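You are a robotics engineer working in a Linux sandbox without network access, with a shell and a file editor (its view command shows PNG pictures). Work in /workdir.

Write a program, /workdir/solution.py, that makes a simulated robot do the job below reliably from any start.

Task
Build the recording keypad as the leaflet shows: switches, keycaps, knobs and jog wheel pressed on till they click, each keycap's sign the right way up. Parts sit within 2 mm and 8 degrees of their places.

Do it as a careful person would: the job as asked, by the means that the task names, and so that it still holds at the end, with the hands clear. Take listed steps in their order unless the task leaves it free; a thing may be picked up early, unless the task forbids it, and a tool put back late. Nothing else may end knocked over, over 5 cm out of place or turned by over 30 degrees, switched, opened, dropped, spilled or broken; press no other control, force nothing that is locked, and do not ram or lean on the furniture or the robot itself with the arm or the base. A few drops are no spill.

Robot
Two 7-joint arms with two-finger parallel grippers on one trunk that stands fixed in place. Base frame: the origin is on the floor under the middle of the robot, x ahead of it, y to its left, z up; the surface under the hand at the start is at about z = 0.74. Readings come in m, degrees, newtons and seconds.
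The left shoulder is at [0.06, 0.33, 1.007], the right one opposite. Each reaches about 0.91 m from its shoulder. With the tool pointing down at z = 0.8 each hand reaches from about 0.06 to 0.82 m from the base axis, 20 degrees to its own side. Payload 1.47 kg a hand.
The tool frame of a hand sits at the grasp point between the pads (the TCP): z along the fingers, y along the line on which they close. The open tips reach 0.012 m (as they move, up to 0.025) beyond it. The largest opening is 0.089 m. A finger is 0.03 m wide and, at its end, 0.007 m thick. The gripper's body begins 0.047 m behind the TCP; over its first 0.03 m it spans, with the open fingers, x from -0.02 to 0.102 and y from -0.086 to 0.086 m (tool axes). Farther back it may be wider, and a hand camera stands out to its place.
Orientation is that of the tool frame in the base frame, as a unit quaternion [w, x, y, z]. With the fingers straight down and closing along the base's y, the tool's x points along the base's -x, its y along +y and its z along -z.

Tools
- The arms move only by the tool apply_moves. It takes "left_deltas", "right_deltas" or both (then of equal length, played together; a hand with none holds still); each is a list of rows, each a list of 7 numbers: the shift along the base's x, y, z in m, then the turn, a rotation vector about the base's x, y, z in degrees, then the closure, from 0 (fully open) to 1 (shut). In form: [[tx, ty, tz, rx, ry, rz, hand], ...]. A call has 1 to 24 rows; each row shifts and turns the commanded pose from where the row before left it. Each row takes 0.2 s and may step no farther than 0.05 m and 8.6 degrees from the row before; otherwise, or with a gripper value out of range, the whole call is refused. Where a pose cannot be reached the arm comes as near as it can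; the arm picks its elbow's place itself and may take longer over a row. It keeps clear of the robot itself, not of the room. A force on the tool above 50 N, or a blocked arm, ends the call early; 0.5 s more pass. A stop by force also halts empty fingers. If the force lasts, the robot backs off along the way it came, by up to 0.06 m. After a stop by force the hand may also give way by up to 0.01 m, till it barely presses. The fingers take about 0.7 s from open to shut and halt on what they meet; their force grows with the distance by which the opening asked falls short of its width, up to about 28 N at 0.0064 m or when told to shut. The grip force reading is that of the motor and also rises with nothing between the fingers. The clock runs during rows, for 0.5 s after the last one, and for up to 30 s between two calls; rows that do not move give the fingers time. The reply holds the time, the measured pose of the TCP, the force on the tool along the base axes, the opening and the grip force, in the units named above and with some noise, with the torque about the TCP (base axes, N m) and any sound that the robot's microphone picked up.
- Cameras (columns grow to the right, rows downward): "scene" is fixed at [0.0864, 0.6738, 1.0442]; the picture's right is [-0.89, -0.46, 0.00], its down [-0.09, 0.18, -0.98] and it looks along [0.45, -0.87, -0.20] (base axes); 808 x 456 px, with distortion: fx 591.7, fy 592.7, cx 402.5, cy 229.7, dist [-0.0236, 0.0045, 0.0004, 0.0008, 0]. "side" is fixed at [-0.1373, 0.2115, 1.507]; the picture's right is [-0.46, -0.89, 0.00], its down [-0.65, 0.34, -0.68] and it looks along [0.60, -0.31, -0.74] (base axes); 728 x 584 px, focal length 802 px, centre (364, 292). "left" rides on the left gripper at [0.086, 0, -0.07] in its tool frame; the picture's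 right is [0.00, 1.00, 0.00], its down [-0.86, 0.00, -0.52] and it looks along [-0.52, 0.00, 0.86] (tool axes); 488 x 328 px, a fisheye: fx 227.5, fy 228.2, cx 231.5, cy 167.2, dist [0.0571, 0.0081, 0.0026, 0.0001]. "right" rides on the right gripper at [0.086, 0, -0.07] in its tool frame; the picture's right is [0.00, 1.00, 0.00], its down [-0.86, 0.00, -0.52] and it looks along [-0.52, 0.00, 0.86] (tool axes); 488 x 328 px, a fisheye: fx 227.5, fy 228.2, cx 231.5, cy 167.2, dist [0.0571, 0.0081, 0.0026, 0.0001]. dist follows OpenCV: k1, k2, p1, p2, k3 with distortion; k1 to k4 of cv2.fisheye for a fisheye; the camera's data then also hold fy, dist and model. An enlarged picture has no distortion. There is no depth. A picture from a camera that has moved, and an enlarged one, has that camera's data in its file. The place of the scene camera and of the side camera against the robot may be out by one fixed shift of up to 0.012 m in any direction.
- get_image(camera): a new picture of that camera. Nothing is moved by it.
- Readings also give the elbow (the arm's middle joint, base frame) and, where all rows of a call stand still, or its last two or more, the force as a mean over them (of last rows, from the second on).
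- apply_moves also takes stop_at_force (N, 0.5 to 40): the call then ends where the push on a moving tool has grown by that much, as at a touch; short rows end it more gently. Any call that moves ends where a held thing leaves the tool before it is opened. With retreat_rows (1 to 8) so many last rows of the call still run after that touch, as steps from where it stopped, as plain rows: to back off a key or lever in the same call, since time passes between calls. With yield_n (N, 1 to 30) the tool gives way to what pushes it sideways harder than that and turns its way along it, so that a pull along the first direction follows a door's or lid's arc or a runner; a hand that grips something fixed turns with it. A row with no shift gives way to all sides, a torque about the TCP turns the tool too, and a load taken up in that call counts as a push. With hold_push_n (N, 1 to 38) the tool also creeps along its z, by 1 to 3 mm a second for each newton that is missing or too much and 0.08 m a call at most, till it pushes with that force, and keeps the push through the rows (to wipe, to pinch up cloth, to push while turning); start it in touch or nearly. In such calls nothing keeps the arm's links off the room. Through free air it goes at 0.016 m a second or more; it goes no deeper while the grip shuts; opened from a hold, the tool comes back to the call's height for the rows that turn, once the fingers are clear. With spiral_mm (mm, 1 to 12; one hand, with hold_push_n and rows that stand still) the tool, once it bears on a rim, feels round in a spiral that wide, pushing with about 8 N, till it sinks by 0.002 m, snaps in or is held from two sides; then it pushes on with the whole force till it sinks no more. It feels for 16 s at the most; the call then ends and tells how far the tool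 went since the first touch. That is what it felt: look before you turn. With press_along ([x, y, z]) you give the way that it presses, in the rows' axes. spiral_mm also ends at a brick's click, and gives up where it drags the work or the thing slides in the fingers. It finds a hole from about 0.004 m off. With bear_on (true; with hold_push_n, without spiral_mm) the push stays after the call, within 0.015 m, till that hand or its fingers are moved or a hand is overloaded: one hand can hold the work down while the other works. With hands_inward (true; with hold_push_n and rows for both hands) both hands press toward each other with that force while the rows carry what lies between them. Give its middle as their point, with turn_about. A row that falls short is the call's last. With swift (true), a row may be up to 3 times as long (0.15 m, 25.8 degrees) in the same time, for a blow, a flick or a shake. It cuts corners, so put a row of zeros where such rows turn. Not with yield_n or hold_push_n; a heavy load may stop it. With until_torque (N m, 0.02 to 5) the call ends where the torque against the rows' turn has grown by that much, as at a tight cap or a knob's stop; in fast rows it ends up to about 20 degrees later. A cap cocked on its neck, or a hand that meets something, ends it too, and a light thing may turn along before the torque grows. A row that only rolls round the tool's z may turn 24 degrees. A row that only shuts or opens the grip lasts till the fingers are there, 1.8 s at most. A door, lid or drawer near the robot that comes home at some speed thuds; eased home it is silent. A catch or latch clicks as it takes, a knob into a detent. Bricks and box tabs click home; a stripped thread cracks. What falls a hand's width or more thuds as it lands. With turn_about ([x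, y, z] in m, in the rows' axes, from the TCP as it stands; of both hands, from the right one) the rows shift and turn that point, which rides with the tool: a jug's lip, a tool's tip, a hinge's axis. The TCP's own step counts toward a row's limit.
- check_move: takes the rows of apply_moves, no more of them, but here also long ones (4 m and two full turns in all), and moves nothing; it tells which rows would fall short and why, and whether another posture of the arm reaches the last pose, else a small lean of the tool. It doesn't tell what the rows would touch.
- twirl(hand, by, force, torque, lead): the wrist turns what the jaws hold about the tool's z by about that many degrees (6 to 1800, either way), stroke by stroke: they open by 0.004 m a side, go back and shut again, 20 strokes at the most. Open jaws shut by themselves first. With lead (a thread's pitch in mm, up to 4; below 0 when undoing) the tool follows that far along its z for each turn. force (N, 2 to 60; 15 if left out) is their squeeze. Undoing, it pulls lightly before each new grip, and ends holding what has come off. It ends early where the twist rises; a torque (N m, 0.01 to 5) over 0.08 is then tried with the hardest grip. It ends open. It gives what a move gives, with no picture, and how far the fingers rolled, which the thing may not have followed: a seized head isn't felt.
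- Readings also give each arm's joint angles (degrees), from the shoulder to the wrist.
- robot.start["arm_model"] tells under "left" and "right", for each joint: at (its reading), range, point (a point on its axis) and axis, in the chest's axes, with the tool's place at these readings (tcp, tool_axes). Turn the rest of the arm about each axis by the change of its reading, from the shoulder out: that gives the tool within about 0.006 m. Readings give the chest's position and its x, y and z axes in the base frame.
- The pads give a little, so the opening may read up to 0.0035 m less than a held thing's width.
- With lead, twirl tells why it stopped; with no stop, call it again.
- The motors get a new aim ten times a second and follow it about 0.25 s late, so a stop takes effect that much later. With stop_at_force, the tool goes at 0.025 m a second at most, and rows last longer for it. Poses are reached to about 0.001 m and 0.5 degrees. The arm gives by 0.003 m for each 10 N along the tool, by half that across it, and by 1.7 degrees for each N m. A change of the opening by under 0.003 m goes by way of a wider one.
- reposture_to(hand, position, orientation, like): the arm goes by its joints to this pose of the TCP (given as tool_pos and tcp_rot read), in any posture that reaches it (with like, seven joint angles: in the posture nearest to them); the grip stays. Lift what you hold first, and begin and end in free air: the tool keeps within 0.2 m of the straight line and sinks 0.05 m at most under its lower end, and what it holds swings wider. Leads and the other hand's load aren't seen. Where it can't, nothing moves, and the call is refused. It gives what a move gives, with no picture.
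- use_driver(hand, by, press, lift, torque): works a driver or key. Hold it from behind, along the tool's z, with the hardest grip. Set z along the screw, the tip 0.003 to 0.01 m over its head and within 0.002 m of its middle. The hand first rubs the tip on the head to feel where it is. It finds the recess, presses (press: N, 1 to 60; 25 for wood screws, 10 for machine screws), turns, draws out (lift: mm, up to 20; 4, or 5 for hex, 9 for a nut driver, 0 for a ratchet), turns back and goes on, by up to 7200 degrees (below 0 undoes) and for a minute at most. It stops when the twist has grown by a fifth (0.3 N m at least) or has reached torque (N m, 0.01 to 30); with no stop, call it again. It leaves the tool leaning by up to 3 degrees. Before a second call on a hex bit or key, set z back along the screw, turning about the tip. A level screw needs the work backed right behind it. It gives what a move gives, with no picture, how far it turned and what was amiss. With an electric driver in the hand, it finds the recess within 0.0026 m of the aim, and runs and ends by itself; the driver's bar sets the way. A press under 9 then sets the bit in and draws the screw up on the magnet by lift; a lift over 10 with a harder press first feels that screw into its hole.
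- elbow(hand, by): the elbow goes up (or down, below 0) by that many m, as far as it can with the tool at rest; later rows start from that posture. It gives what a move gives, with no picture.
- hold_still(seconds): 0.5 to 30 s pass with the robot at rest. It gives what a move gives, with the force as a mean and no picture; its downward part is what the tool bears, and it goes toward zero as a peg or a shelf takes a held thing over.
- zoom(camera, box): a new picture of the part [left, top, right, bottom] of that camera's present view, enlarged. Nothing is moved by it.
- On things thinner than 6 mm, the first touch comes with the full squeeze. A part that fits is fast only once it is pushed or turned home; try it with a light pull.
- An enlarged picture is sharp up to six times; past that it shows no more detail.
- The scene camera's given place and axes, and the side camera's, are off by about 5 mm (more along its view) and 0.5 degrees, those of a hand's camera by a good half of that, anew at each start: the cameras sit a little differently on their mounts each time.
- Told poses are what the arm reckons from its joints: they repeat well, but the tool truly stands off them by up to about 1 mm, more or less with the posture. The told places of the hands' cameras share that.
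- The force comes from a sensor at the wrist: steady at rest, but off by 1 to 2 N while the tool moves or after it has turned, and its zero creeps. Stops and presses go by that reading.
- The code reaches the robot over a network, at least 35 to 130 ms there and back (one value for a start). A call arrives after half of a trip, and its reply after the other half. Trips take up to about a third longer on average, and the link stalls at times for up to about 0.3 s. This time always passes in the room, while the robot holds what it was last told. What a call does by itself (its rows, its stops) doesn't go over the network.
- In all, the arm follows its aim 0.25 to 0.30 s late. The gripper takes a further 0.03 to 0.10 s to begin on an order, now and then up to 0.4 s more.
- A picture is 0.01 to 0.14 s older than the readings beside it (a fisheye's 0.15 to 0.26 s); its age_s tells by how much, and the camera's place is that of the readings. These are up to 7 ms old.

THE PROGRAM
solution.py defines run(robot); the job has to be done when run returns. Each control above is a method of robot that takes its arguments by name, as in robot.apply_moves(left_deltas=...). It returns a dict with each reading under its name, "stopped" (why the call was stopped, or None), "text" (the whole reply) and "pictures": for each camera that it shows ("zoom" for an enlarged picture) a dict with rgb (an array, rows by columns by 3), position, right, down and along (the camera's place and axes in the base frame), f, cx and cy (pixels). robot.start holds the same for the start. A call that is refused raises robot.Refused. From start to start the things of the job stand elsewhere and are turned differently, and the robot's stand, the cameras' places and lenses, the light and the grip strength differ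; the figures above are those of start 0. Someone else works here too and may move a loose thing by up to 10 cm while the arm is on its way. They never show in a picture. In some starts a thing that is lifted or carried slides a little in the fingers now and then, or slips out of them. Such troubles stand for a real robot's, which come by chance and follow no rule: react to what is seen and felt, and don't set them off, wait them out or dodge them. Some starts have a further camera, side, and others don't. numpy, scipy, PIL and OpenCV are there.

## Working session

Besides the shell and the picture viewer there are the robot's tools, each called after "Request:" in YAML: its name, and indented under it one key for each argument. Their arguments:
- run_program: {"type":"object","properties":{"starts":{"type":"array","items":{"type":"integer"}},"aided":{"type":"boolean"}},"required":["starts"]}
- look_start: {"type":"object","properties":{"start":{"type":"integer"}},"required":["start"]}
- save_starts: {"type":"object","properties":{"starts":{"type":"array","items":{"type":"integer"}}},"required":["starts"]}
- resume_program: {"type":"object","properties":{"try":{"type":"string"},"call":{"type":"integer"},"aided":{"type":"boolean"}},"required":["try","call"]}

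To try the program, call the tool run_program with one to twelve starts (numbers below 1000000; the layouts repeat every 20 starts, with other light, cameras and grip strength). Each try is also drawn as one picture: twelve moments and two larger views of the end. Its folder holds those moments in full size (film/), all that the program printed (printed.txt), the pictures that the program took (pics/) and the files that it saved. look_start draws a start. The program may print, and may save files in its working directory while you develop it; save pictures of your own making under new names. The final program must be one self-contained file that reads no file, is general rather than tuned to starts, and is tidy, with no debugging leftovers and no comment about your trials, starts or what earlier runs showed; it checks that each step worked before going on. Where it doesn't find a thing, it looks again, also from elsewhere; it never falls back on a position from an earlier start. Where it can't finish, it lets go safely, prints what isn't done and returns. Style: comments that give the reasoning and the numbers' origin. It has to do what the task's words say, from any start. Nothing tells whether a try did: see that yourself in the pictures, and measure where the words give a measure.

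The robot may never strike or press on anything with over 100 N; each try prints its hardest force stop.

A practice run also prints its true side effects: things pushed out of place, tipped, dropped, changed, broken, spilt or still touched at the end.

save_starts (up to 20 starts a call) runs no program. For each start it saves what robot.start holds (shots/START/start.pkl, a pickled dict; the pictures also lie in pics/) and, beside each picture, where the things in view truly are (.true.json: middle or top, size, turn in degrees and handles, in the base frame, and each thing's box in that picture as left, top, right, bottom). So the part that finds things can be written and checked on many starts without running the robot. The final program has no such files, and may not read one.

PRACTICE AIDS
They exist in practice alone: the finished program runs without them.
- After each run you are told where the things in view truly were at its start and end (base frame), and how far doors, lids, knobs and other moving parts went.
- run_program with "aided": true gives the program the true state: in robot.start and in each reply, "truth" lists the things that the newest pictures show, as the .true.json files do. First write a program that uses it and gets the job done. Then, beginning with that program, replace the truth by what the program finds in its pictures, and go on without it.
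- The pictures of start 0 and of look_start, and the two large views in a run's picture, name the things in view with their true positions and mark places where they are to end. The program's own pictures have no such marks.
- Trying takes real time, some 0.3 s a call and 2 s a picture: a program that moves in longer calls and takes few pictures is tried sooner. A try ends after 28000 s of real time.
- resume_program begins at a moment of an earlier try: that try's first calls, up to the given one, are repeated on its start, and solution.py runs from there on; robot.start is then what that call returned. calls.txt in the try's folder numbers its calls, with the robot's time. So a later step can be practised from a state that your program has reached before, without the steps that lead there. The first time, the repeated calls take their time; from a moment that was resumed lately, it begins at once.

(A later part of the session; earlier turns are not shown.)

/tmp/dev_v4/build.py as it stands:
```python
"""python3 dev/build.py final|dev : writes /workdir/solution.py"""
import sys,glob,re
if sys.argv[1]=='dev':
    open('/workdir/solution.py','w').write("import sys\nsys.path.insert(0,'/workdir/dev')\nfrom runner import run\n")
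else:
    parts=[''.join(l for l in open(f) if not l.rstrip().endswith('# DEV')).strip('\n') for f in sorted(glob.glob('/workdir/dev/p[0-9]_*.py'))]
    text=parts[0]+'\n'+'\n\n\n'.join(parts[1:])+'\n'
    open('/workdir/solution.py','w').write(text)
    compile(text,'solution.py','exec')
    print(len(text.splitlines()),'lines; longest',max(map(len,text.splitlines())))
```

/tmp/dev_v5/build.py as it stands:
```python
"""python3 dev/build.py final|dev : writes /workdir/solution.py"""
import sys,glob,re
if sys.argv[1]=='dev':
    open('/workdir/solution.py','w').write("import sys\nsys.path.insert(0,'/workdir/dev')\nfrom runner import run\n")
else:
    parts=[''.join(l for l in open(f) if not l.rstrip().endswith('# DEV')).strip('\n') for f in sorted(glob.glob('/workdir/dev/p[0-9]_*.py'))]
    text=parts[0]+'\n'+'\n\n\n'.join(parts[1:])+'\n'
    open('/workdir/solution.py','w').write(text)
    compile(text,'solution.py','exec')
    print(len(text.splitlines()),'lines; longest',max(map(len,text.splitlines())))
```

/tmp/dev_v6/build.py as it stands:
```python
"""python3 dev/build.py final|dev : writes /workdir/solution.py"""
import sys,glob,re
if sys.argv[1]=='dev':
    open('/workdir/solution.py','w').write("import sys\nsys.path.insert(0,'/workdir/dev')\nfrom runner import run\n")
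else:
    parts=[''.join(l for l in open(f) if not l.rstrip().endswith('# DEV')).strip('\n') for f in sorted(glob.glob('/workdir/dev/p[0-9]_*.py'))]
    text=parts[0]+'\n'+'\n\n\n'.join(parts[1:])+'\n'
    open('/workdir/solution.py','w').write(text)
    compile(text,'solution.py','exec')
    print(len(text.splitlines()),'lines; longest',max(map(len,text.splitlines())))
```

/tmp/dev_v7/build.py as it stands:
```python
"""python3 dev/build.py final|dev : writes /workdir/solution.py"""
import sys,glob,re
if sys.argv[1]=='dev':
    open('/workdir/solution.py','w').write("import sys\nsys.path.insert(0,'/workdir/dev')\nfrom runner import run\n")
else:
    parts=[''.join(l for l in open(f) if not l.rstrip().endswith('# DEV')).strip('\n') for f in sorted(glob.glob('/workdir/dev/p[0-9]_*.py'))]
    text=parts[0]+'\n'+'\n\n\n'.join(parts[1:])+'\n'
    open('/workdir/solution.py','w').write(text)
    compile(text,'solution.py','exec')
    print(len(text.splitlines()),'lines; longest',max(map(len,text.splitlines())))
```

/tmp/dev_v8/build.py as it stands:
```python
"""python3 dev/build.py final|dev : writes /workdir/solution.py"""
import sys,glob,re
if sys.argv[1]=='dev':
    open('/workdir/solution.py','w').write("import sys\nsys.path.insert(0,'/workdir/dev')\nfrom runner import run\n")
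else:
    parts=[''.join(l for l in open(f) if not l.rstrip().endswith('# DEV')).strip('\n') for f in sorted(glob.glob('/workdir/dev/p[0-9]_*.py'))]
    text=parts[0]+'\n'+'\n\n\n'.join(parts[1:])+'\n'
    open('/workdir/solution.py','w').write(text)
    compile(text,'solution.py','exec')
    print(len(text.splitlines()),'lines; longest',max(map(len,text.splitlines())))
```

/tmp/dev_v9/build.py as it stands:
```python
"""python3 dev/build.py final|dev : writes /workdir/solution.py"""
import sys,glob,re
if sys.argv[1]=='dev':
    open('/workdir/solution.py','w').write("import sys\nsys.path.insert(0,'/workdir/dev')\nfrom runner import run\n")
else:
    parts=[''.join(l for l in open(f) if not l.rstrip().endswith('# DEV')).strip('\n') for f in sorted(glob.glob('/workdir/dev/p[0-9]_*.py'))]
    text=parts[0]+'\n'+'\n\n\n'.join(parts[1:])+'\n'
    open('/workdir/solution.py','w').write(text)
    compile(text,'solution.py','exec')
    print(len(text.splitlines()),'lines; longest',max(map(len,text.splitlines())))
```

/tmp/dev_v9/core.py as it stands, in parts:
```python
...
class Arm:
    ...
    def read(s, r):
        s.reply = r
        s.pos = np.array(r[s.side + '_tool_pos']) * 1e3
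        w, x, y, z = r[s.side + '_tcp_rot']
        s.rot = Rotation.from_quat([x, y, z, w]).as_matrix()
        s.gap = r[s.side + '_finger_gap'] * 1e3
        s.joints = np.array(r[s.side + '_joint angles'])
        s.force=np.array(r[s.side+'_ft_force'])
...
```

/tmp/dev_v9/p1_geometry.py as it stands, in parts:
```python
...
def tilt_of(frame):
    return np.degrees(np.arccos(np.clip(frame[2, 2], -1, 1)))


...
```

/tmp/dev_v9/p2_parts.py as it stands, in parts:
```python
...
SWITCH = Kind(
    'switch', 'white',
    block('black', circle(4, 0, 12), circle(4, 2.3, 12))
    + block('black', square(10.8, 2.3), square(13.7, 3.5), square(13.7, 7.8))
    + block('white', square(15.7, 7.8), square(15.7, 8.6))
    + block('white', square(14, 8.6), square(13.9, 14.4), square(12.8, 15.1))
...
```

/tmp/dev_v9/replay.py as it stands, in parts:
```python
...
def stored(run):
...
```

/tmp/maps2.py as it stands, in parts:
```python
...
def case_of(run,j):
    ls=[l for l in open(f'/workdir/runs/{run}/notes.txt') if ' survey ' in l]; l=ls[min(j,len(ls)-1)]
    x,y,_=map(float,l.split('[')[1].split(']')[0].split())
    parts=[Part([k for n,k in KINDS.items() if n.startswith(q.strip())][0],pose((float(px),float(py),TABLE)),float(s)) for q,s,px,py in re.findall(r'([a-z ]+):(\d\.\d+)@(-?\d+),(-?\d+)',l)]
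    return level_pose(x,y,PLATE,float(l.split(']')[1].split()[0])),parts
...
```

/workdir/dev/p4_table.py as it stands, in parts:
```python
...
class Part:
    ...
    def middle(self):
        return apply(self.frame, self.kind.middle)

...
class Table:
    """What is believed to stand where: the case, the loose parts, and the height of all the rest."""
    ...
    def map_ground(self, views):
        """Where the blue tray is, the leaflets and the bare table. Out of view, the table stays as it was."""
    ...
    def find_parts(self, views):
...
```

```bash
cd /workdir; cat dev/p3_arm.py; cat dev/p5_plan.py
```

```text
from p1_geometry import *  # DEV

# ---------------------------------------------------------------------------
# The arms
# ---------------------------------------------------------------------------

FULL_GAP = 88.8
PAD_GIVE = 3.5                                  # the opening may read this much less than what it holds
SHOULDER = np.array([60.0, 330.0, 1007.0])      # the left one


def tool_pose(position, yaw, lean=0.0):
    """Fingers down, the camera on the side yaw; lean raises the camera by a turn about the closing axis."""
    return pose(position, turn(0, 0, yaw) @ np.diag([1.0, -1.0, -1.0]) @ turn(0, lean, 0))


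def tool_yaw(tool):
    return heading(tool[:3, 1]) + 90


def finger_length(gap):
    """How far the tips reach past the TCP: they swing on 55 mm links, from 12 (open) to 25 mm."""
    return 12 + np.sqrt(55 ** 2 - (gap / 2 - 8.9) ** 2) - np.sqrt(55 ** 2 - (FULL_GAP / 2 - 8.9) ** 2)


def fingers(gap):
    """The two fingers in the tool frame, drawn a little stout: pads 30 mm wide with a rib behind."""
    tip, shape = finger_length(gap), Shape()
    for side in (-1, 1):
        def slab(width, thickness, z):
            return rectangle(width, thickness, z) + [0, side * (gap + thickness) / 2, 0]
        shape += block('black', slab(31, 6.5, tip + 0.3), slab(31, 9, tip - 38), step=10)
        shape += block('black', slab(17, 12, tip - 7), slab(17, 30, tip - 60), step=10)
    return shape


def hand_points(gap):
    """Points over the hand's outside, in the tool frame, to test for room."""
    tip = finger_length(gap)
    half = np.concatenate([
        grid(np.linspace(-15, 15, 7), [gap / 2, gap / 2 + 6], [tip, tip - 20]),                 # pads
        grid([-15, 15], [gap / 8], [tip]),                                  # what their ends would close on
        grid([-8, 8], [gap / 2 + 12], [tip - 8]), grid([-8, 8], [gap / 2 + 16], [tip - 25]),    # ribs
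        grid([-13, 13], [gap / 2 + 28], [tip - 45]), grid([-20, 0, 20], [25, 45, gap / 2 + 48], [-47]),
        grid(np.linspace(-20, 107, 9), [8, 25], [-46]), grid([107], [8, 25], [-70, -95]),       # body, camera
        grid([-62], [8, 25], [-85, -110, -135]), grid([-45, 0, 45], [15, 50], [-85, -135, -185, -235])])
    return np.r_[half, half * [1, -1, 1]]


class Trouble(Exception):
    """A step did not go as planned."""


class Arm:
    def __init__(self, robot, side):
        self.robot, self.side = robot, side
        self.sign = 1 if side == 'left' else -1
        self.shoulder = SHOULDER * [1, self.sign, 1]
        self.closure = 0.0
        self.wood = None                    # the table's colour as this arm's camera renders it
        self.load = None                    # the Part that it holds, placed in the tool frame
        self.parked = self.calibrated = False
        self.clicks = 0                     # heard so far, less the pops of parts that came out again
        self.failures = []                  # poses that it did not reach, and how far round each counts
        self.read(robot.start)
        self.lens = robot.start['pictures'][side]
        self.told_mount = inverse(self.tool) @ pose(np.multiply(self.lens['position'], 1e3),
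                                                    self.axes_of(self.lens))
        self.mount = self.told_mount

    @staticmethod
    def axes_of(picture):
        axes = np.transpose([picture['right'], picture['down'], picture['along']])
        return Rotation.from_matrix(axes).as_matrix()

    def read(self, reply):
        w, x, y, z = reply[self.side + '_tcp_rot']
        self.tool = pose(np.multiply(reply[self.side + '_tool_pos'], 1e3),
                         Rotation.from_quat([x, y, z, w]).as_matrix())
        self.gap = reply[self.side + '_finger_gap'] * 1e3
        self.force = np.array(reply[self.side + '_ft_force'])
        self.joints = np.array(reply[self.side + '_joint angles'])
        sounds = ' '.join(line for line in reply['text'].splitlines() if line.startswith('heard'))
        self.clicks += sounds.count('snap') + sounds.count('click') - sounds.count('pop')
        self.stopped = reply['stopped']
        if self.load and self.gap < self.load.kind.width - PAD_GIVE - 1:
            self.load = None
            raise Trouble('the part has slipped out of the fingers')

    @property
    def position(self):
        return self.tool[:3, 3]

    def twist(self, tool):
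        """About what the last joint reads there: the camera's side against the line from the shoulder."""
        return wrap(tool_yaw(tool) - heading(tool[:3, 3] - self.shoulder))

    def within_reach(self, point, least=0, most=690):
        """The point, moved level along the line from the shoulder till it is between least and most from it."""
        outward = (point - self.shoulder) * [1, 1, 0]
        return point - outward + unit(outward) * np.clip(np.linalg.norm(outward), least, most)

    def effort(self, tool):
        """A small cost for the time it takes to get there, so that needless turns and changes of arm are left out."""
        return 1.5 if self.parked else abs(self.twist(tool) - self.twist(self.tool)) / 200

    def outside(self):
        """Points over the hand and its load, in the tool frame."""
        return np.r_[hand_points(self.gap), self.load.corners[::3] if self.load else np.zeros((0, 3))]

    def failures_at(self, tool):
        return sum(np.linalg.norm(tool[:3, 3] - other[:3, 3]) < radius
                   and abs(wrap(tool_yaw(tool) - tool_yaw(other))) < radius + 10
                   for other, radius in self.failures)

    def command(self, control, **arguments):
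        try:
            return control(**arguments)
        except self.robot.Refused as refusal:
            raise Trouble(str(refusal)) from refusal

    def play(self, rows, **options):
        """Run rows of shifts and turns with the present closure; False if they were stopped."""
        rows = [[*(float(v) / 1e3 for v in row[:3]), *map(float, row[3:]), self.closure] for row in rows]
        for first in range(0, len(rows), 24):
            self.read(self.command(self.robot.apply_moves, **{self.side + '_deltas': rows[first:first + 24]},
                                   **options))
            if self.stopped:
                return False
        return True

    def route(self, targets, step):
        """Poses from here on straight lines through the targets, at most step mm and 8 degrees apart."""
        poses, twist = [self.tool], self.sign * self.joints[6]
        for target in targets:
            here, shift = poses[-1], target[:3, 3] - poses[-1][:3, 3]
            # Of the two ways round, take the one that keeps the last joint off its stops.
            yaw = (self.twist(target) - twist
                   + wrap(heading(target[:3, 3] - self.shoulder) - heading(here[:3, 3] - self.shoulder)))
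            direct = wrap(tool_yaw(target) - tool_yaw(here))
            yaw = direct if np.linalg.norm(shift[:2]) < 60 and abs(direct) < 30 else yaw + wrap(direct - yaw)
            twist += yaw - wrap(heading(target[:3, 3] - self.shoulder) - heading(here[:3, 3] - self.shoulder))
            tilt = rotation_vector(here[:3, :3].T @ turn(0, 0, -yaw) @ target[:3, :3])
            count = int(np.ceil(max(np.linalg.norm(shift) / step, np.hypot(yaw, np.linalg.norm(tilt)) / 8, 1)))
            poses += [pose(here[:3, 3] + share * shift, turn(0, 0, share * yaw) @ here[:3, :3] @ turn(share * tilt))
                      for share in np.arange(1, count + 1) / count]
        return poses

    def move(self, *targets, step=45.0, **options):
        poses = self.route(targets, step)
        rows = np.array([[*(b - a)[:3, 3], *rotation_vector(b[:3, :3] @ a[:3, :3].T)]
                         for a, b in zip(poses, poses[1:])])
        # The wrist sticks at turns of under a degree, and then they only throw the tip aside.
        rows[:, 3:] *= np.linalg.norm(rows[:, 3:], axis=1).sum() > 0.8
        return self.play(rows, **options)

    def go(self, *targets, step=45.0):
        """A move through free air, which has to arrive."""
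        if not self.move(*targets, step=step):
            raise Trouble(self.stopped)
        if np.linalg.norm(self.position - targets[-1][:3, 3]) > 4:
            self.failures.append((pose((*targets[-1][:2, 3], 780), targets[-1][:3, :3]), 40))
            raise Trouble('the arm fell short')

    def descend(self, target):
        """Go down to target slowly enough to stop at a touch. One before the end means that something is amiss."""
        for _ in range(2):          # a stretched arm may lag, and gets a second go
            untouched = self.move(target, step=5, stop_at_force=4)
            if self.position[2] < target[2, 3] + 1.6:
                return
            if not untouched:
                break
        self.failures.append((target, 5))
        raise Trouble('the hand met something on its way down')

    def aim(self, point, place, heights):
        """Bring a point in the tool frame over place, on the way down through the heights above it.

        The joints' friction leaves the hand up to 1 mm aside, by the way that it last
        went. So the error is taken out while it sinks, as it will when it presses.
        """
        for height in heights:
            shift = place + height * UP - apply(self.tool, point)
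            if height < heights[0] and np.linalg.norm(shift[:2]) < 0.25:
                break
            unloaded = self.force[2]
            if not self.play([[*shift * [0.8, 0.8, 1], 0, 0, 0]]) or self.force[2] > unloaded + 5:
                raise Trouble('something is in the way over the slot')

    def set_gap(self, gap):
        self.closure = float(np.clip(1 - gap / FULL_GAP, 0, 1))

    def grip(self, gap):
        self.set_gap(gap)
        self.play([np.zeros(6)])

    def reposture(self, target):
        """Go to target with the elbow straight up."""
        x, y, z, w = Rotation.from_matrix(target[:3, :3]).as_quat()
        like = [-self.sign * heading(target[:3, 3] - self.shoulder), 0, 0, 120, 0, 60,
                self.sign * self.twist(target)]
        try:
            self.read(self.robot.reposture_to(hand=self.side, position=(target[:3, 3] / 1e3).tolist(),
                                              orientation=[float(v) for v in (w, x, y, z)],
                                              like=[float(v) for v in like]))
        except self.robot.Refused:
            self.move(target)

    def zoom(self, box):
        reply = self.command(self.robot.zoom, camera=self.side, box=[int(round(b)) for b in box])
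        picture = reply['pictures']['zoom']
        # The picture's axes are told more finely than the tool's quaternion.
        return View(picture, pose(self.position, self.axes_of(picture) @ self.told_mount[:3, :3].T), self)

    def look(self, centre, radius):
        """An enlarged picture of the ball of this radius round centre."""
        ball = centre + radius * np.r_[np.eye(3), -np.eye(3)] @ (self.tool @ self.mount)[:3, :3].T
        local = apply(inverse(self.tool @ self.mount), ball)
        angle = np.arctan2(np.hypot(local[:, 0], local[:, 1]), local[:, 2])
        bent = angle * np.polyval([*self.lens['dist'][::-1], 1], angle ** 2)      # cv2.fisheye's model
        pixels = (unit(local[:, :2]) * bent[:, None] * [self.lens['f'], self.lens['fy']]
                  + [self.lens['cx'], self.lens['cy']])
        size = np.array(self.lens['rgb'].shape[1::-1])
        return self.zoom(np.r_[pixels.min(0).clip(0, size - 40), pixels.max(0).clip(40, size)])
from p3_arm import *  # DEV
from p4_table import *  # DEV

# ---------------------------------------------------------------------------
# Choosing how to move a part
# ---------------------------------------------------------------------------

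SLACK = 7                       # the jaws open this much wider than the part that they go for
WRIST = 270                     # from the TCP back to the wrist's axis
LEAN_LOW, LEAN_HIGH = -34, 62   # beyond these the camera or the wrist would touch the table
EASY = 5                        # a plan that costs more is weighed against moving the part first
HEMMED_IN = 45                  # a plan that costs more has several points of the hand inside something


def opening_for(part):
    return part.kind.diagonal + 4 if part.propped else part.kind.width + SLACK


def lean_of(tool):
    return np.degrees(np.arctan2(tool[2, 0], -tool[2, 2]))


class Plan:
    """An arm takes the part at the tool pose pick and brings it to the frame goal.

    held is the part's frame in the tool frame; seating tells if goal is its slot.
    """

    def __init__(self, cost, arm=None, pick=None, held=None, goal=None, seating=False):
        self.cost, self.arm, self.pick = cost, arm, pick
        self.held, self.goal, self.seating = held, goal, seating

    def __lt__(self, other):
        return self.cost < other.cost


class Planner:
    """Weighs the ways to bring one part to its slot, or a move nearer to it."""

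    def __init__(self, table, arms, part, slot=None):
        self.table, self.arms, self.kind, self.slot = table, arms, part.kind, slot
        self.propped, self.hand = part.propped, hand_points(opening_for(part))
        self.around = self.with_margins(table.heights(without=part))
        self.beside_case = self.with_margins(table.heights(without=part, case=False))
        self.spots = self.free_spots(part)
        self.known_strains, self.known_holds = {}, {}

    @staticmethod
    def with_margins(heights):
        """The map as it is, and with everything on it 2.5 and 5 mm wider all round."""
        return np.array([ndimage.maximum_filter(heights, size) for size in (1, 3, 5)])

    def free_spots(self, part):
        """Where the part is, and the middles of the widest bare patches that both arms reach."""
        room = ndimage.distance_transform_edt(self.table.bare & (self.around[0] < TABLE + 1)) * CELL
        x, y = MAP_POINTS[..., 0], MAP_POINTS[..., 1]
        from_far_shoulder = np.hypot(x - SHOULDER[0], abs(y) + SHOULDER[1])
        spots = [part.middle] * bool(part.corners[:, 2].min() < TABLE + 2 and not part.propped)
        for limit in 680, 800:
            handy = (300 < x) & (x < 600) & (from_far_shoulder < limit)
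            spots += list(peaks(room * handy, 25, 0.5 * self.kind.width + 22)[:5])
        return spots

    def strain(self, arm, tool, heights):
        """What speaks against a pose: the end of the reach, the wrist's stops, things in the way."""
        key = arm.side, tool.round(1).tobytes(), heights is self.around
        if key not in self.known_strains:
            ends = apply(tool, [[0, 0, 0], [0, 0, -WRIST]])
            reach, wrist = np.linalg.norm((ends - arm.shoulder)[:, :2], axis=1)
            twist = abs(arm.twist(tool))
            # The wrist works from 235 to 720 mm from the shoulder, from x = 230 before the trunk and the other
            # arm, and its last joint to 175 degrees. A far lean passes a singularity unless it is sideways.
            excess = [(wrist - 675) / 10, (270 - wrist) / 12, (260 - ends[1, 0]) / 15, (twist - 130) / 8]
            if abs(lean_of(tool)) > 18:
                excess += [(reach - 620) / 20, (380 - reach) / 20, (twist - 100) / 5, (55 - twist) / 8]
            points = apply(tool, self.hand)
            rows, columns = cells(points)
            hits = np.sum(heights[:, rows, columns] > np.maximum(points[:, 2], TABLE + 1), axis=1)
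            self.known_strains[key] = (np.sum(np.clip(excess, 0, None) ** 2) + 25 * arm.failures_at(tool)
                                       + ((hits > 0) + 0.1 * hits) @ [25, 5, 1])
        return self.known_strains[key]

    def cheapest(self, frame, holds, goals, seating=False, then=None):
        """The best Plan over the arms, holds and goals; then(goal) is the cost still to come."""
        best = Plan(np.inf)
        to_come = [then(goal) if then else 0 for goal in goals]
        for arm, held in itertools.product(self.arms, holds):
            tool = inverse(held)
            pick = frame @ tool
            aside, _, depth = apply(held, self.kind.middle)
            flat_on_pads = np.linalg.norm(held[1, :2], np.inf if self.kind.period else 2)
            insecure = (abs(aside) / 20 + max(0, depth - finger_length(self.kind.width) + 2) / 5
                        + 30 * (1 - flat_on_pads))
            start = self.strain(arm, pick, self.around) + arm.effort(pick) + insecure
            for goal, later in zip(goals, to_come):
                put = goal @ tool
                # Keys stand 25 mm apart in their rows, so the fingers only fit between the rows.
                cramped = seating and self.kind.period and abs(put[:3, 1] @ self.table.case[:3, 1]) < 0.9
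                if start + later < best.cost and not cramped:
                    cost = (start + later + self.strain(arm, put, self.beside_case if seating else self.around)
                            + abs(arm.twist(put) - arm.twist(pick)) / 200
                            + np.linalg.norm((put - pick)[:2, 3]) / 1000)
                    best = min(best, Plan(cost, arm, pick, held, goal, seating))
        return best

    def hold_step(self, frame):
        """The turn from one way of holding the part to the next. On its side, only two faces stand upright."""
        if self.propped:
            return 20
        return 180 if UPRIGHT < tilt_of(frame) < 180 - UPRIGHT else 90 if self.kind.period else 30

    def top_holds(self, frame, offsets=(0,), rises=(0,)):
        """The ways to hold the part from straight above: so many mm from the pads' middle, and less deep."""
        kind, middle = self.kind, apply(frame, self.kind.middle)
        floor = lowest(frame, kind.body.corners)
        tips = floor + kind.hold if tilt_of(frame) < UPRIGHT else max(floor + 2, middle[2] - 5)
        tcp = (*middle[:2], tips + finger_length(kind.width))
        return [pose((offset, 0, rise)) @ inverse(tool_pose(tcp, heading(frame[:3, 1]) + 90 + yaw)) @ frame
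                for yaw, offset, rise in grid(range(0, 360, self.hold_step(frame)), offsets, rises)
                if tips + rise < max(middle[2] + 1.5, tips + 1)]

    def leaning_hold(self, tilt, swing, yaw, lean):
        """The deepest hold at this lean that keeps the pads' corners off the floor at both ends."""
        kind, key = self.kind, (tilt, swing, yaw, lean)
        if key not in self.known_holds:
            ends = [kind.resting((0, 0), 0, 0, angle) for angle in (tilt, tilt - swing)]
            rotation = tool_pose((0, 0, 0), yaw, lean)[:3, :3].T @ ends[0][:3, :3]
            corners = grid([-15, 15], [0], [finger_length(kind.width)])
            fall = 0 if kind is SWITCH else 2       # only a switch topples if it is let fall a little
            for depth, aside in grid(np.arange(-4, 12, 0.5), sorted(np.arange(-10, 10.1, 0.5), key=abs)):
                held = pose((aside, 0, corners[0, 2] + depth), rotation) @ pose(-kind.middle)
                before, after = (lowest(end @ inverse(held), corners) for end in ends)
                if min(before, after + fall) > 0.7:
                    break
            self.known_holds[key] = held
        return self.known_holds[key]

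    def righting(self, frame, spots):
        """Turn a fallen part toward upright: take it leaning one way, put it down leaning the other."""
        tilt = round(tilt_of(frame))
        next_rest = min(rest for rest in self.kind.tilts if rest > tilt - 102 and rest != 41)
        swing = min(tilt - next_rest, LEAN_HIGH - LEAN_LOW)
        low = max(LEAN_LOW, -swing / 2)
        holds = [self.leaning_hold(tilt, swing, 0, low), self.leaning_hold(tilt, swing, 180, low + swing)]
        goals = [self.kind.resting(spot, TABLE, yaw, tilt - swing)
                 for spot in spots for yaw in range(0, 360, 20)]
        # Upside down, it can be turned over toward any side.
        return min(self.cheapest(frame @ spin, holds, goals) for spin in spins(90 if tilt > 180 - UPRIGHT else 360))

    def direct(self, frame, spots):
        if tilt_of(frame) > UPRIGHT:
            return self.righting(frame, spots)
        # The pads are 30 mm wide, so they keep 3 mm farther from a keycap that is already on.
        x, y = self.slot.frame[:2, 3]
        aside = sum(3 * np.sign(other.frame[0, 3] - x) for other in self.table.slots
                    if other.filled and other.kind.sign and near(other.frame[:3, 3], [(x, y, 0)], 30))
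        holds = [held @ pose((aside, 0, 0)) for held in self.top_holds(frame)]
        goals = [self.table.case @ self.slot.frame @ spin for spin in spins(self.kind.period or 30)]
        return self.cheapest(frame, holds, goals, seating=True)

    def placings(self, frame, step):
        """The part, tilted as in frame, on each free spot and turned there in steps of so many degrees."""
        x, y, _ = apply(frame, self.kind.middle)
        centred = pose((-x, -y, TABLE - lowest(frame, self.kind.body.corners))) @ frame
        return [pose((*spot[:2], 0)) @ spin @ centred for spot in self.spots for spin in spins(step)]

    def best(self, frame):
        """Straight on if that is easy; else it may be better to put the part elsewhere first."""
        # Held off the pads' middle or by its top, a part can be taken from beside a wall or a key.
        holds, tilt = self.top_holds(frame, offsets=(0, -6, 6, -11, 11), rises=(0, 2, 4, 6)), tilt_of(frame)
        if self.propped:
            # Wedged askew in a hole, it would take the tray or the case along. So its first
            # move is only up by the hole's depth, and toward upright by up to 30 degrees.
            eased = self.kind.retilted(frame, max(0, tilt - 30) if tilt < 45 else tilt)
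            return self.cheapest(frame, holds, [raised(eased, SWITCH.stroke)])
        plan = self.direct(frame, self.spots)
        if plan.cost < EASY:
            return plan
        # Leaning by 15 degrees, the hand reaches 70 mm farther.
        holds += [self.leaning_hold(round(tilt), 0, yaw, 15) for yaw in range(0, 360, self.hold_step(frame))]
        goals = self.placings(frame, 45 if self.kind.period or tilt > UPRIGHT else 90)
        return min(plan, self.cheapest(frame, holds, goals, then=lambda goal: (
            3 + self.direct(goal, [apply(goal, self.kind.middle)]).cost)))
```

```bash
cd /workdir; ls data | tail -20; grep -n ' survey \|TROUBLE' runs/026_start415/notes.txt | cut -c1-260; cat /tmp/store.py; sed -n 1,40p /tmp/maps.py
```

```text
022_start231.pkl
022_start235.pkl
022_start237.pkl
022_start240.pkl
022_start251.pkl
022_start260.pkl
026_start260.pkl
026_start400.pkl
026_start403.pkl
026_start414.pkl
026_start415.pkl
026_start416.pkl
026_start421.pkl
026_start427.pkl
026_start428.pkl
026_start433.pkl
026_start434.pkl
026_start442.pkl
knobs.pkl
round_inspects.pk
3:43 t72 survey [586.16  96.69 762.  ] -173.2 red ke:0.71@396,68 jog wh:0.71@702,-53 black :0.68@384,-169 gold k:0.67@642,322 green :0.67@578,-81 pink k:0.66@596,371 teal k:0.65@678,243 white :0.65@390,11 yellow:0.64@582,-37 purple:0.63@435,-23 blue k:0.54@488
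55:158 t263 TROUBLE the part has slipped out of the fingers
56:182 t287 survey [586.27  96.35 762.  ] -173.1 gold k:0.75@642,322 red ke:0.71@396,68 black :0.68@384,-169 yellow:0.68@582,-37 pink k:0.68@597,371 green :0.67@578,-82 teal k:0.66@677,243 purple:0.65@435,-23 white :0.65@390,11 blue k:0.56@487,-108 orange:0.54
229:502 t848 TROUBLE the jog wheel is not where it was seen
230:525 t886 survey [585.99  96.82 762.  ] -173.3 jog wh:0.65@702,-52
"""store first-survey (and later) views of each logged run compactly"""
import sys,os; sys.path.insert(0,'/workdir/dev')
from replay import *
for run in sys.argv[1:]:
    out=f'/workdir/data/{run}.pkl'
    if os.path.exists(out) or not os.path.exists(f'/workdir/runs/{run}/log.pkl'): continue
    try:
        d,arms,V=prep(run)
    except Exception as e:
        print(run,'skip',e); continue
    S=[]
    for ks in surveys(V)[:4]:
        S.append([(dict.__getitem__(V,k)[0],dict.__getitem__(V,k)[1],dict.__getitem__(V,k)[2].side) for k in ks])
    pickle.dump({'S':S,'mount':{s:a.mount for s,a in arms.items()}},open(out,'wb'))
    print(run,len(S),flush=True)
    del d,V,S
"""maps.py RUN:i ... : replays surveys up to i and draws the mosaic with wood outline, and the clutter"""
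import sys; sys.path.insert(0,'/workdir/dev')
from replay import *
def mosaic(views,z=TABLE):
    out=np.zeros((*MAP_POINTS.shape[:2],3),np.uint8); best=np.full(out.shape[:2],1e9)
    for v in views:
        px=v.project(MAP_POINTS+z*UP); d=np.linalg.norm(MAP_POINTS[...,:2]-v.eye[:2],axis=2); ok=v.holds(px)&(d<best)&(apply(inverse(v.camera),MAP_POINTS+z*UP)[...,2]>10)
        out[ok]=v.sample(px)[ok]; best[ok]=d[ok]
    return out
def draw(T,views):
    m=mosaic(views)[...,::-1].copy(); m[T.wood&~ndimage.binary_erosion(T.wood)]=(0,255,0)
    c=cv2.applyColorMap((T.clutter.clip(0,255)).astype(np.uint8),cv2.COLORMAP_JET); c[T.clutter==0]=0
    for p in T.parts: cv2.circle(c,tuple(int(q) for q in cells(p.middle)[::-1]),3,(255,255,255),1)
    return np.hstack([m[::-1,::-1],c[::-1,::-1]])
if __name__=='__main__':
  rows=[]
  for a in sys.argv[1:]:
    run,i=a.split(':'); d,arms,V=prep(run); T=Table()
    for j,ks in enumerate(surveys(V)[:int(i)+1]):
        views=[V[k] for k in ks]
        for arm in arms.values(): arm.wood=wood_colour([v for v in views if v.arm is arm])
        l=[l for l in open(f'/workdir/runs/{run}/notes.txt') if ' survey ' in l][j]; x,y,_=map(float,l.split('[')[1].split(']')[0].split()); T.case=level_pose(x,y,PLATE,float(l.split(']')[1].split()[0]))
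        T.map_ground(views)
        T.parts=[Part([k for n,k in KINDS.items() if n.startswith(q.strip())][0],pose((float(px),float(py),TABLE)),float(s)) for q,s,px,py in re.findall(r'([a-z ]+):(\d\.\d+)@(-?\d+),(-?\d+)',l)]
        T.map_clutter()
    rows.append(draw(T,views))
  cv2.imwrite('/workdir/view/v.png',cv2.resize(np.vstack(rows),None,fx=1.4,fy=1.4))
```

```bash
cd /workdir; cat > /tmp/t415.py <<'E'
import sys; sys.path.insert(0,'/tmp'); sys.path.insert(0,'/workdir/dev')
from maps2 import *
run='026_start415'
T=Table()
for j,views in enumerate(stored(run)):
    if j==2: break
    T.case,_=case_of(run,j); T.map_ground(views)
    if j==1:
        l=open(f'/workdir/runs/{run}/notes.txt').read().split('TROUBLE')[0]
        n=l.count('press True')
        print('seated',n)
        for s in T.slots[:n]: s.filled=True
        T.parts=[p for p in T.parts if p.kind is not SWITCH]
    T.find_parts(views)
    print(j,' '.join(f"{p.kind.name[:6]}:{p.score:.2f}@{p.middle[0]:.0f},{p.middle[1]:.0f}" + ('' if p.upright else f'/T{tilt_of(p.frame):.0f}') for p in T.parts))
E
timeout 400 python3 /tmp/t415.py; sed -n 56p runs/026_start415/notes.txt
```

```text
0 red ke:0.71@396,68 jog wh:0.71@702,-53 black :0.68@384,-169 gold k:0.67@642,322 green :0.67@578,-81 teal k:0.66@678,243 pink k:0.66@596,371 white :0.65@390,11 yellow:0.64@582,-37 purple:0.63@435,-23 blue k:0.54@488,-108 switch:0.52@536,293 switch:0.52@376,282 switch:0.49@364,320 switch:0.48@536,356 orange:0.47@467,-229 switch:0.46@446,152 switch:0.45@410,368 switch:0.45@646,287 switch:0.44@514,211
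seated 6
1 gold k:0.75@642,322 red ke:0.71@396,68 jog wh:0.71@702,-53 pink k:0.68@597,371 yellow:0.68@582,-37 black :0.68@384,-169 green :0.67@578,-81 teal k:0.66@678,243 purple:0.66@435,-23 white :0.65@390,11 blue k:0.56@487,-108 orange:0.54@467,-228 switch:0.46@376,282 switch:0.34@557,-301/T143
182 t287 survey [586.27  96.35 762.  ] -173.1 gold k:0.75@642,322 red ke:0.71@396,68 black :0.68@384,-169 yellow:0.68@582,-37 pink k:0.68@597,371 green :0.67@578,-82 teal k:0.66@677,243 purple:0.65@435,-23 white :0.65@390,11 blue k:0.56@487,-108 orange:0.54@467,-228 switch:0.52@375,282 switch:0.40@602,144 jog wh:0.44@628,103/T88
```

```bash
cd /workdir; python3 dev/build.py final; grep -n 'DEV\|note(\|open(\|pickle\|truth\|aided' solution.py; python3 -m pyflakes solution.py 2>&1 | head; sed -n 1,300p solution.py
```

```text
1760 lines; longest 120
python3.13: No module named pyflakes
"""Build the recording keypad as its leaflet shows.

The hand cameras survey the table, and edge models of the case and the parts are
fitted to their pictures. Each part is then looked at from close by, taken, seen
again in the fingers, and pressed into its slot till the microphone hears it click.
A part that has fallen over, that lies between the keys, or that the arm at the case
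cannot take well, is first stood up or moved. After each of the leaflet's steps the
whole keypad is checked, and after any surprise the table is surveyed anew.
"""
import contextlib
import itertools

import cv2
import numpy as np
from scipy import ndimage
from scipy.optimize import least_squares
from scipy.spatial import ConvexHull
from scipy.spatial.transform import Rotation

# ---------------------------------------------------------------------------
# Geometry. Lengths are mm, angles degrees, poses 4 x 4 matrices.
# ---------------------------------------------------------------------------

UP = np.array([0.0, 0.0, 1.0])


def turn(*rotation_vector):
    return Rotation.from_rotvec(np.ravel(rotation_vector), degrees=True).as_matrix()


def rotation_vector(matrix):
    return Rotation.from_matrix(matrix).as_rotvec(degrees=True)


def wrap(angle, period=360.0):
    return (angle + period / 2) % period - period / 2


def heading(vector):
    return np.degrees(np.arctan2(vector[1], vector[0]))


def unit(vectors):
    return vectors / (np.linalg.norm(vectors, axis=-1, keepdims=True) + 1e-12)


def pose(position=(0, 0, 0), rotation=np.eye(3)):
    result = np.eye(4)
    result[:3, :3], result[:3, 3] = rotation, position
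    return result


def level_pose(x, y, z, yaw=0.0):
    return pose((x, y, z), turn(0, 0, yaw))


def inverse(frame):
    return pose(-frame[:3, :3].T @ frame[:3, 3], frame[:3, :3].T)


def apply(frame, points):
    return np.asarray(points, float) @ frame[:3, :3].T + frame[:3, 3]


def raised(frame, height):
    return pose((0, 0, height)) @ frame


def spins(step):
    return [level_pose(0, 0, 0, yaw) for yaw in range(0, 360, step)]


def tilt_of(frame):
    return np.degrees(np.arccos(np.clip(frame[2, 2], -1, 1)))


def lowest(frame, points):
    return apply(frame, points)[:, 2].min()


def grid(*axes):
    return np.array(list(itertools.product(*axes)), float)


def rectangle(length, width, z):
    return np.array([[x * length / 2, y * width / 2, z]
                     for x, y in ((1, 1), (-1, 1), (-1, -1), (1, -1))])


def square(width, z):
    return rectangle(width, width, z)


def circle(diameter, z, corners=32, at=(0, 0)):
    angle = np.arange(corners) * 2 * np.pi / corners
    return np.c_[at[0] + diameter / 2 * np.cos(angle), at[1] + diameter / 2 * np.sin(angle),
                 np.full(corners, z)]


def points_along(start, end, step):
    count = max(1, round(np.linalg.norm(end - start) / step))
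    return start + (np.arange(count)[:, None] + 0.5) / count * (end - start)


class Shape:
    """A thing as a camera sees it: points on its edges, and convex blocks that hide edges.

    Each row of edges holds a point, the edge's direction and the normals of the
    two faces that meet there. A smooth edge shows only where it is the outline.
    """

    def __init__(self, edges=np.zeros((0, 4, 3)), smooth=(), blocks=()):
        self.edges, self.smooth, self.blocks = edges, np.array(smooth, bool), list(blocks)

    def __add__(self, other):
        return Shape(np.r_[self.edges, other.edges], np.r_[self.smooth, other.smooth],
                     self.blocks + other.blocks)

    def at(self, frame):
        edges = self.edges @ frame[:3, :3].T
        edges[:, 0] += frame[:3, 3]
        blocks = [(planes @ inverse(frame), apply(frame, corners), colour)
                  for planes, corners, colour in self.blocks]
        return Shape(edges, self.smooth, blocks)

    @property
    def corners(self):
        return np.concatenate([corners for _, corners, _ in self.blocks])

    def encloses(self, points):
        """Whether any of the points lies inside a block."""
        return any((points @ planes[:, :3].T + planes[:, 3] < 0).all(1).any() for planes, _, _ in self.blocks)

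    def hides(self, points, eye):
        """Whether a block lies on the line from each point to the eye."""
        ray = unit(eye - points)
        start = points + 0.3 * ray          # a point on a block's own surface is not hidden
        hidden = np.zeros(len(points), bool)
        for planes, _, _ in self.blocks:
            slope = ray @ planes[:, :3].T + 1e-9
            crossing = -(start @ planes[:, :3].T + planes[:, 3] + 0.02) / slope
            enters = np.where(slope < 0, crossing, 0).max(1).clip(0)
            hidden |= enters < np.where(slope > 0, crossing, np.inf).min(1)
        return hidden

    def visible_edges(self, eye, cover=None):
        """Points and directions of the edges that show from eye, past the shape cover."""
        facing = np.einsum('nkj,nj->nk', self.edges[:, 2:], eye - self.edges[:, 0]) > 0
        edges = self.edges[np.where(self.smooth, facing[:, 0] != facing[:, 1], facing.any(1))]
        for shape in (self, cover or Shape()):
            edges = edges[~shape.hides(edges[:, 0], eye)]
        return edges[:, 0], edges[:, 1]


def block(colour, *rings, step=1.5):
    """The convex solid round the given rings of corners."""
    corners = np.concatenate(rings)
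    hull = ConvexHull(corners)
    edges, smooth = [], []
    for face, others in enumerate(hull.neighbors):
        for other in others[others > face]:
            normals = hull.equations[[face, other], :3]
            if normals[0] @ normals[1] < 0.9999:
                start, end = corners[np.intersect1d(*hull.simplices[[face, other]])]
                for point in points_along(start, end, step):
                    edges.append([point, unit(end - start), *normals])
                    smooth.append(normals[0] @ normals[1] > np.cos(np.radians(35)))
    planes = np.unique(hull.equations.round(5), axis=0)
    return Shape(np.array(edges), smooth, [(planes, corners, colour)])


def outline(ring, step=1.5):
    """A closed line drawn on a surface that faces up."""
    edges = [[point, unit(end - start), UP, UP] for start, end in zip(ring, np.roll(ring, 1, 0))
             for point in points_along(start, end, step)]
    return Shape(np.array(edges), [False] * len(edges))


# ---------------------------------------------------------------------------
# Pictures, and fitting shapes to them
# ---------------------------------------------------------------------------

class View:
    """An enlarged, and so undistorted, picture of a hand's camera."""

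    def __init__(self, picture, tool, arm):
        self.rgb, self.tool, self.arm = picture['rgb'], tool, arm
        self.focal = picture['f']
        self.centre = np.array([picture['cx'], picture['cy']])
        self.size = np.array(self.rgb.shape[1::-1])
        self.soft = cv2.GaussianBlur(self.rgb.astype(np.float32), (0, 0), 0.8)
        # Most of a picture is plain, so its median slope is the camera's grain.
        self.grain = np.median(np.linalg.norm(np.diff(self.soft[::4], axis=1), axis=2))

    @property
    def camera(self):
        return self.tool @ self.arm.mount

    @property
    def eye(self):
        return self.camera[:3, 3]

    def project(self, points, camera=None):
        local = apply(inverse(self.camera if camera is None else camera), points)
        return self.centre + self.focal * local[..., :2] / local[..., 2:].clip(1)

    def on_level(self, pixels, z):
        """Where the rays through the pixels meet the height z."""
        flat = (np.asarray(pixels, float) - self.centre) / self.focal
        rays = np.concatenate([flat, np.ones_like(flat[..., :1])], -1) @ self.camera[:3, :3].T
        return self.eye + rays * (z - self.eye[2]) / rays[..., 2:].clip(None, -1e-3)

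    def holds(self, pixels, margin=0):
        return ((pixels >= margin) & (pixels <= self.size - 1 - margin)).all(-1)

    def pixels_per_mm(self, point):
        return self.focal / max(apply(inverse(self.camera), point)[2], 1)

    def sample(self, pixels, image=None):
        """Interpolated values of image (the picture if left out) at a 2-D array of pixels."""
        return cv2.remap(self.soft if image is None else image, pixels.astype(np.float32), None,
                         cv2.INTER_LINEAR, borderMode=cv2.BORDER_REPLICATE)

    def edge_pixels(self, points, directions):
        """Where edge points show, and the unit vectors across the edges there."""
        pixels = self.project(points)
        along = unit(self.project(points + 0.1 * directions) - pixels)
        return pixels, along[:, ::-1] * [-1, 1]

    def nearest_edges(self, pixels, across, reach):
        """Offset along across to the likeliest edge within reach pixels, and its weight."""
        steps = np.arange(-np.ceil(reach) - 1, np.ceil(reach) + 1.1, 0.5)
        line = pixels[:, None] + steps[:, None] * across[:, None]
        aside = across[:, None, ::-1] * [-1, 1]
        left, middle, right = (self.sample(line + k * aside) for k in (-1.5, 0, 1.5))
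        profile = (left + middle + right) / 3
        slope = np.linalg.norm(profile[:, 2:] - profile[:, :-2], axis=2)
        before, here, after = slope[:, :-2], slope[:, 1:-1], slope[:, 2:]
        # An edge counts as far as it stands out from the grain and runs the expected way.
        askew = np.linalg.norm(right - left, axis=2)[:, 2:-2]
        contrast = here ** 2 / (here ** 2 + (2.5 * self.grain + 0.5) ** 2 + 0.5 * askew ** 2)
        merit = here ** 0.3 * contrast * (here >= before) * (here > after) / (1 + (steps[2:-2] / reach) ** 2)
        best = np.arange(len(pixels)), merit.argmax(1)
        peak = (before - after) / (2 * (before - 2 * here + after) - 1e-6)
        return steps[2:-2][best[1]] + 0.5 * peak[best].clip(-1, 1), contrast[best] * (merit[best] > 0)

    def match(self, shape, reach, cover=None):
        """Pair the shape's visible edge points with edges of the picture, up to reach pixels off."""
        points, directions = shape.visible_edges(self.eye, cover)
        pixels, across = self.edge_pixels(points, directions)
        seen = self.holds(pixels, 3)
        if seen.sum() < 8:
            return np.zeros((0, 3)), np.zeros((0, 2)), np.zeros((0, 2)), np.zeros(0)
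        offset, weight = self.nearest_edges(pixels[seen], across[seen], reach)
        return points[seen], pixels[seen] + offset[:, None] * across[seen], across[seen], weight

    def agreement(self, shape, cover=None, all_round=False):
        """The share, from 0 to 1, of the shape's edges that lie within 0.3 mm of a real edge.

        With all_round, edges of every direction have to agree, so that one straight line is not enough.
        """
        slack = max(0.8, 0.3 * self.pixels_per_mm(shape.edges[:, 0].mean(0)))
        points, found, across, weight = self.match(shape, 1.5 * slack, cover)
        hits = weight * np.exp(-0.5 * (((self.project(points) - found) * across).sum(1) / slack) ** 2)
        share = float(hits.mean()) if len(hits) else 0.0
        facing = (across @ circle(2, 0, 24)[:12, :2].T) ** 2
        weakest = (hits @ facing / (facing.sum(0) + 4)).min()       # of a real part, 0.87 of the share or more
        return min(share, weakest / 0.87) if all_round else share

    def fit(self, shape, frame, spread, reach=1.5, cover=None, axes=np.eye(3)):
        """Move the shape from frame till its edges lie on the picture's.

        spread says how far frame may be off, as three shifts and three turns in
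        the given axes; 0 holds a freedom fixed. Edges are sought reach mm far.
        """
        def moved(change):
            change = change * spread
            return pose(frame[:3, 3] + axes @ change[:3], turn(axes @ change[3:]) @ frame[:3, :3])

        change, scale = np.zeros(6), self.pixels_per_mm(frame[:3, 3])
        for pixel_reach in np.geomspace(max(reach * scale, 2), max(0.25 * scale, 1.5), 4):
            points, found, across, weight = self.match(shape.at(moved(change)), pixel_reach, cover)
            local = apply(inverse(moved(change)), points)

            def misses(change):
                return ((self.project(apply(moved(change), local)) - found) * across).sum(1)

            slopes = np.transpose([misses(change + 1e-3 * e) - misses(change) for e in np.eye(6)]) * 1e3
            for _ in range(5):
                miss = misses(change)
                # Neighbouring points share their errors, so each counts as good to 0.3 mm only.
                trust = weight ** 2 / (1 + (3 * miss / pixel_reach) ** 2) ** 2 / (0.3 * scale) ** 2
                normal = slopes.T @ (trust[:, None] * slopes) + np.eye(6)
                change = change - np.linalg.solve(normal, slopes.T @ (trust * miss) + change)
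        return moved(change)


# ---------------------------------------------------------------------------
# The kit. Sizes were measured in close pictures and agree with the jaws'
# readings. A part's frame is at the middle of its foot; the case's is at the
```

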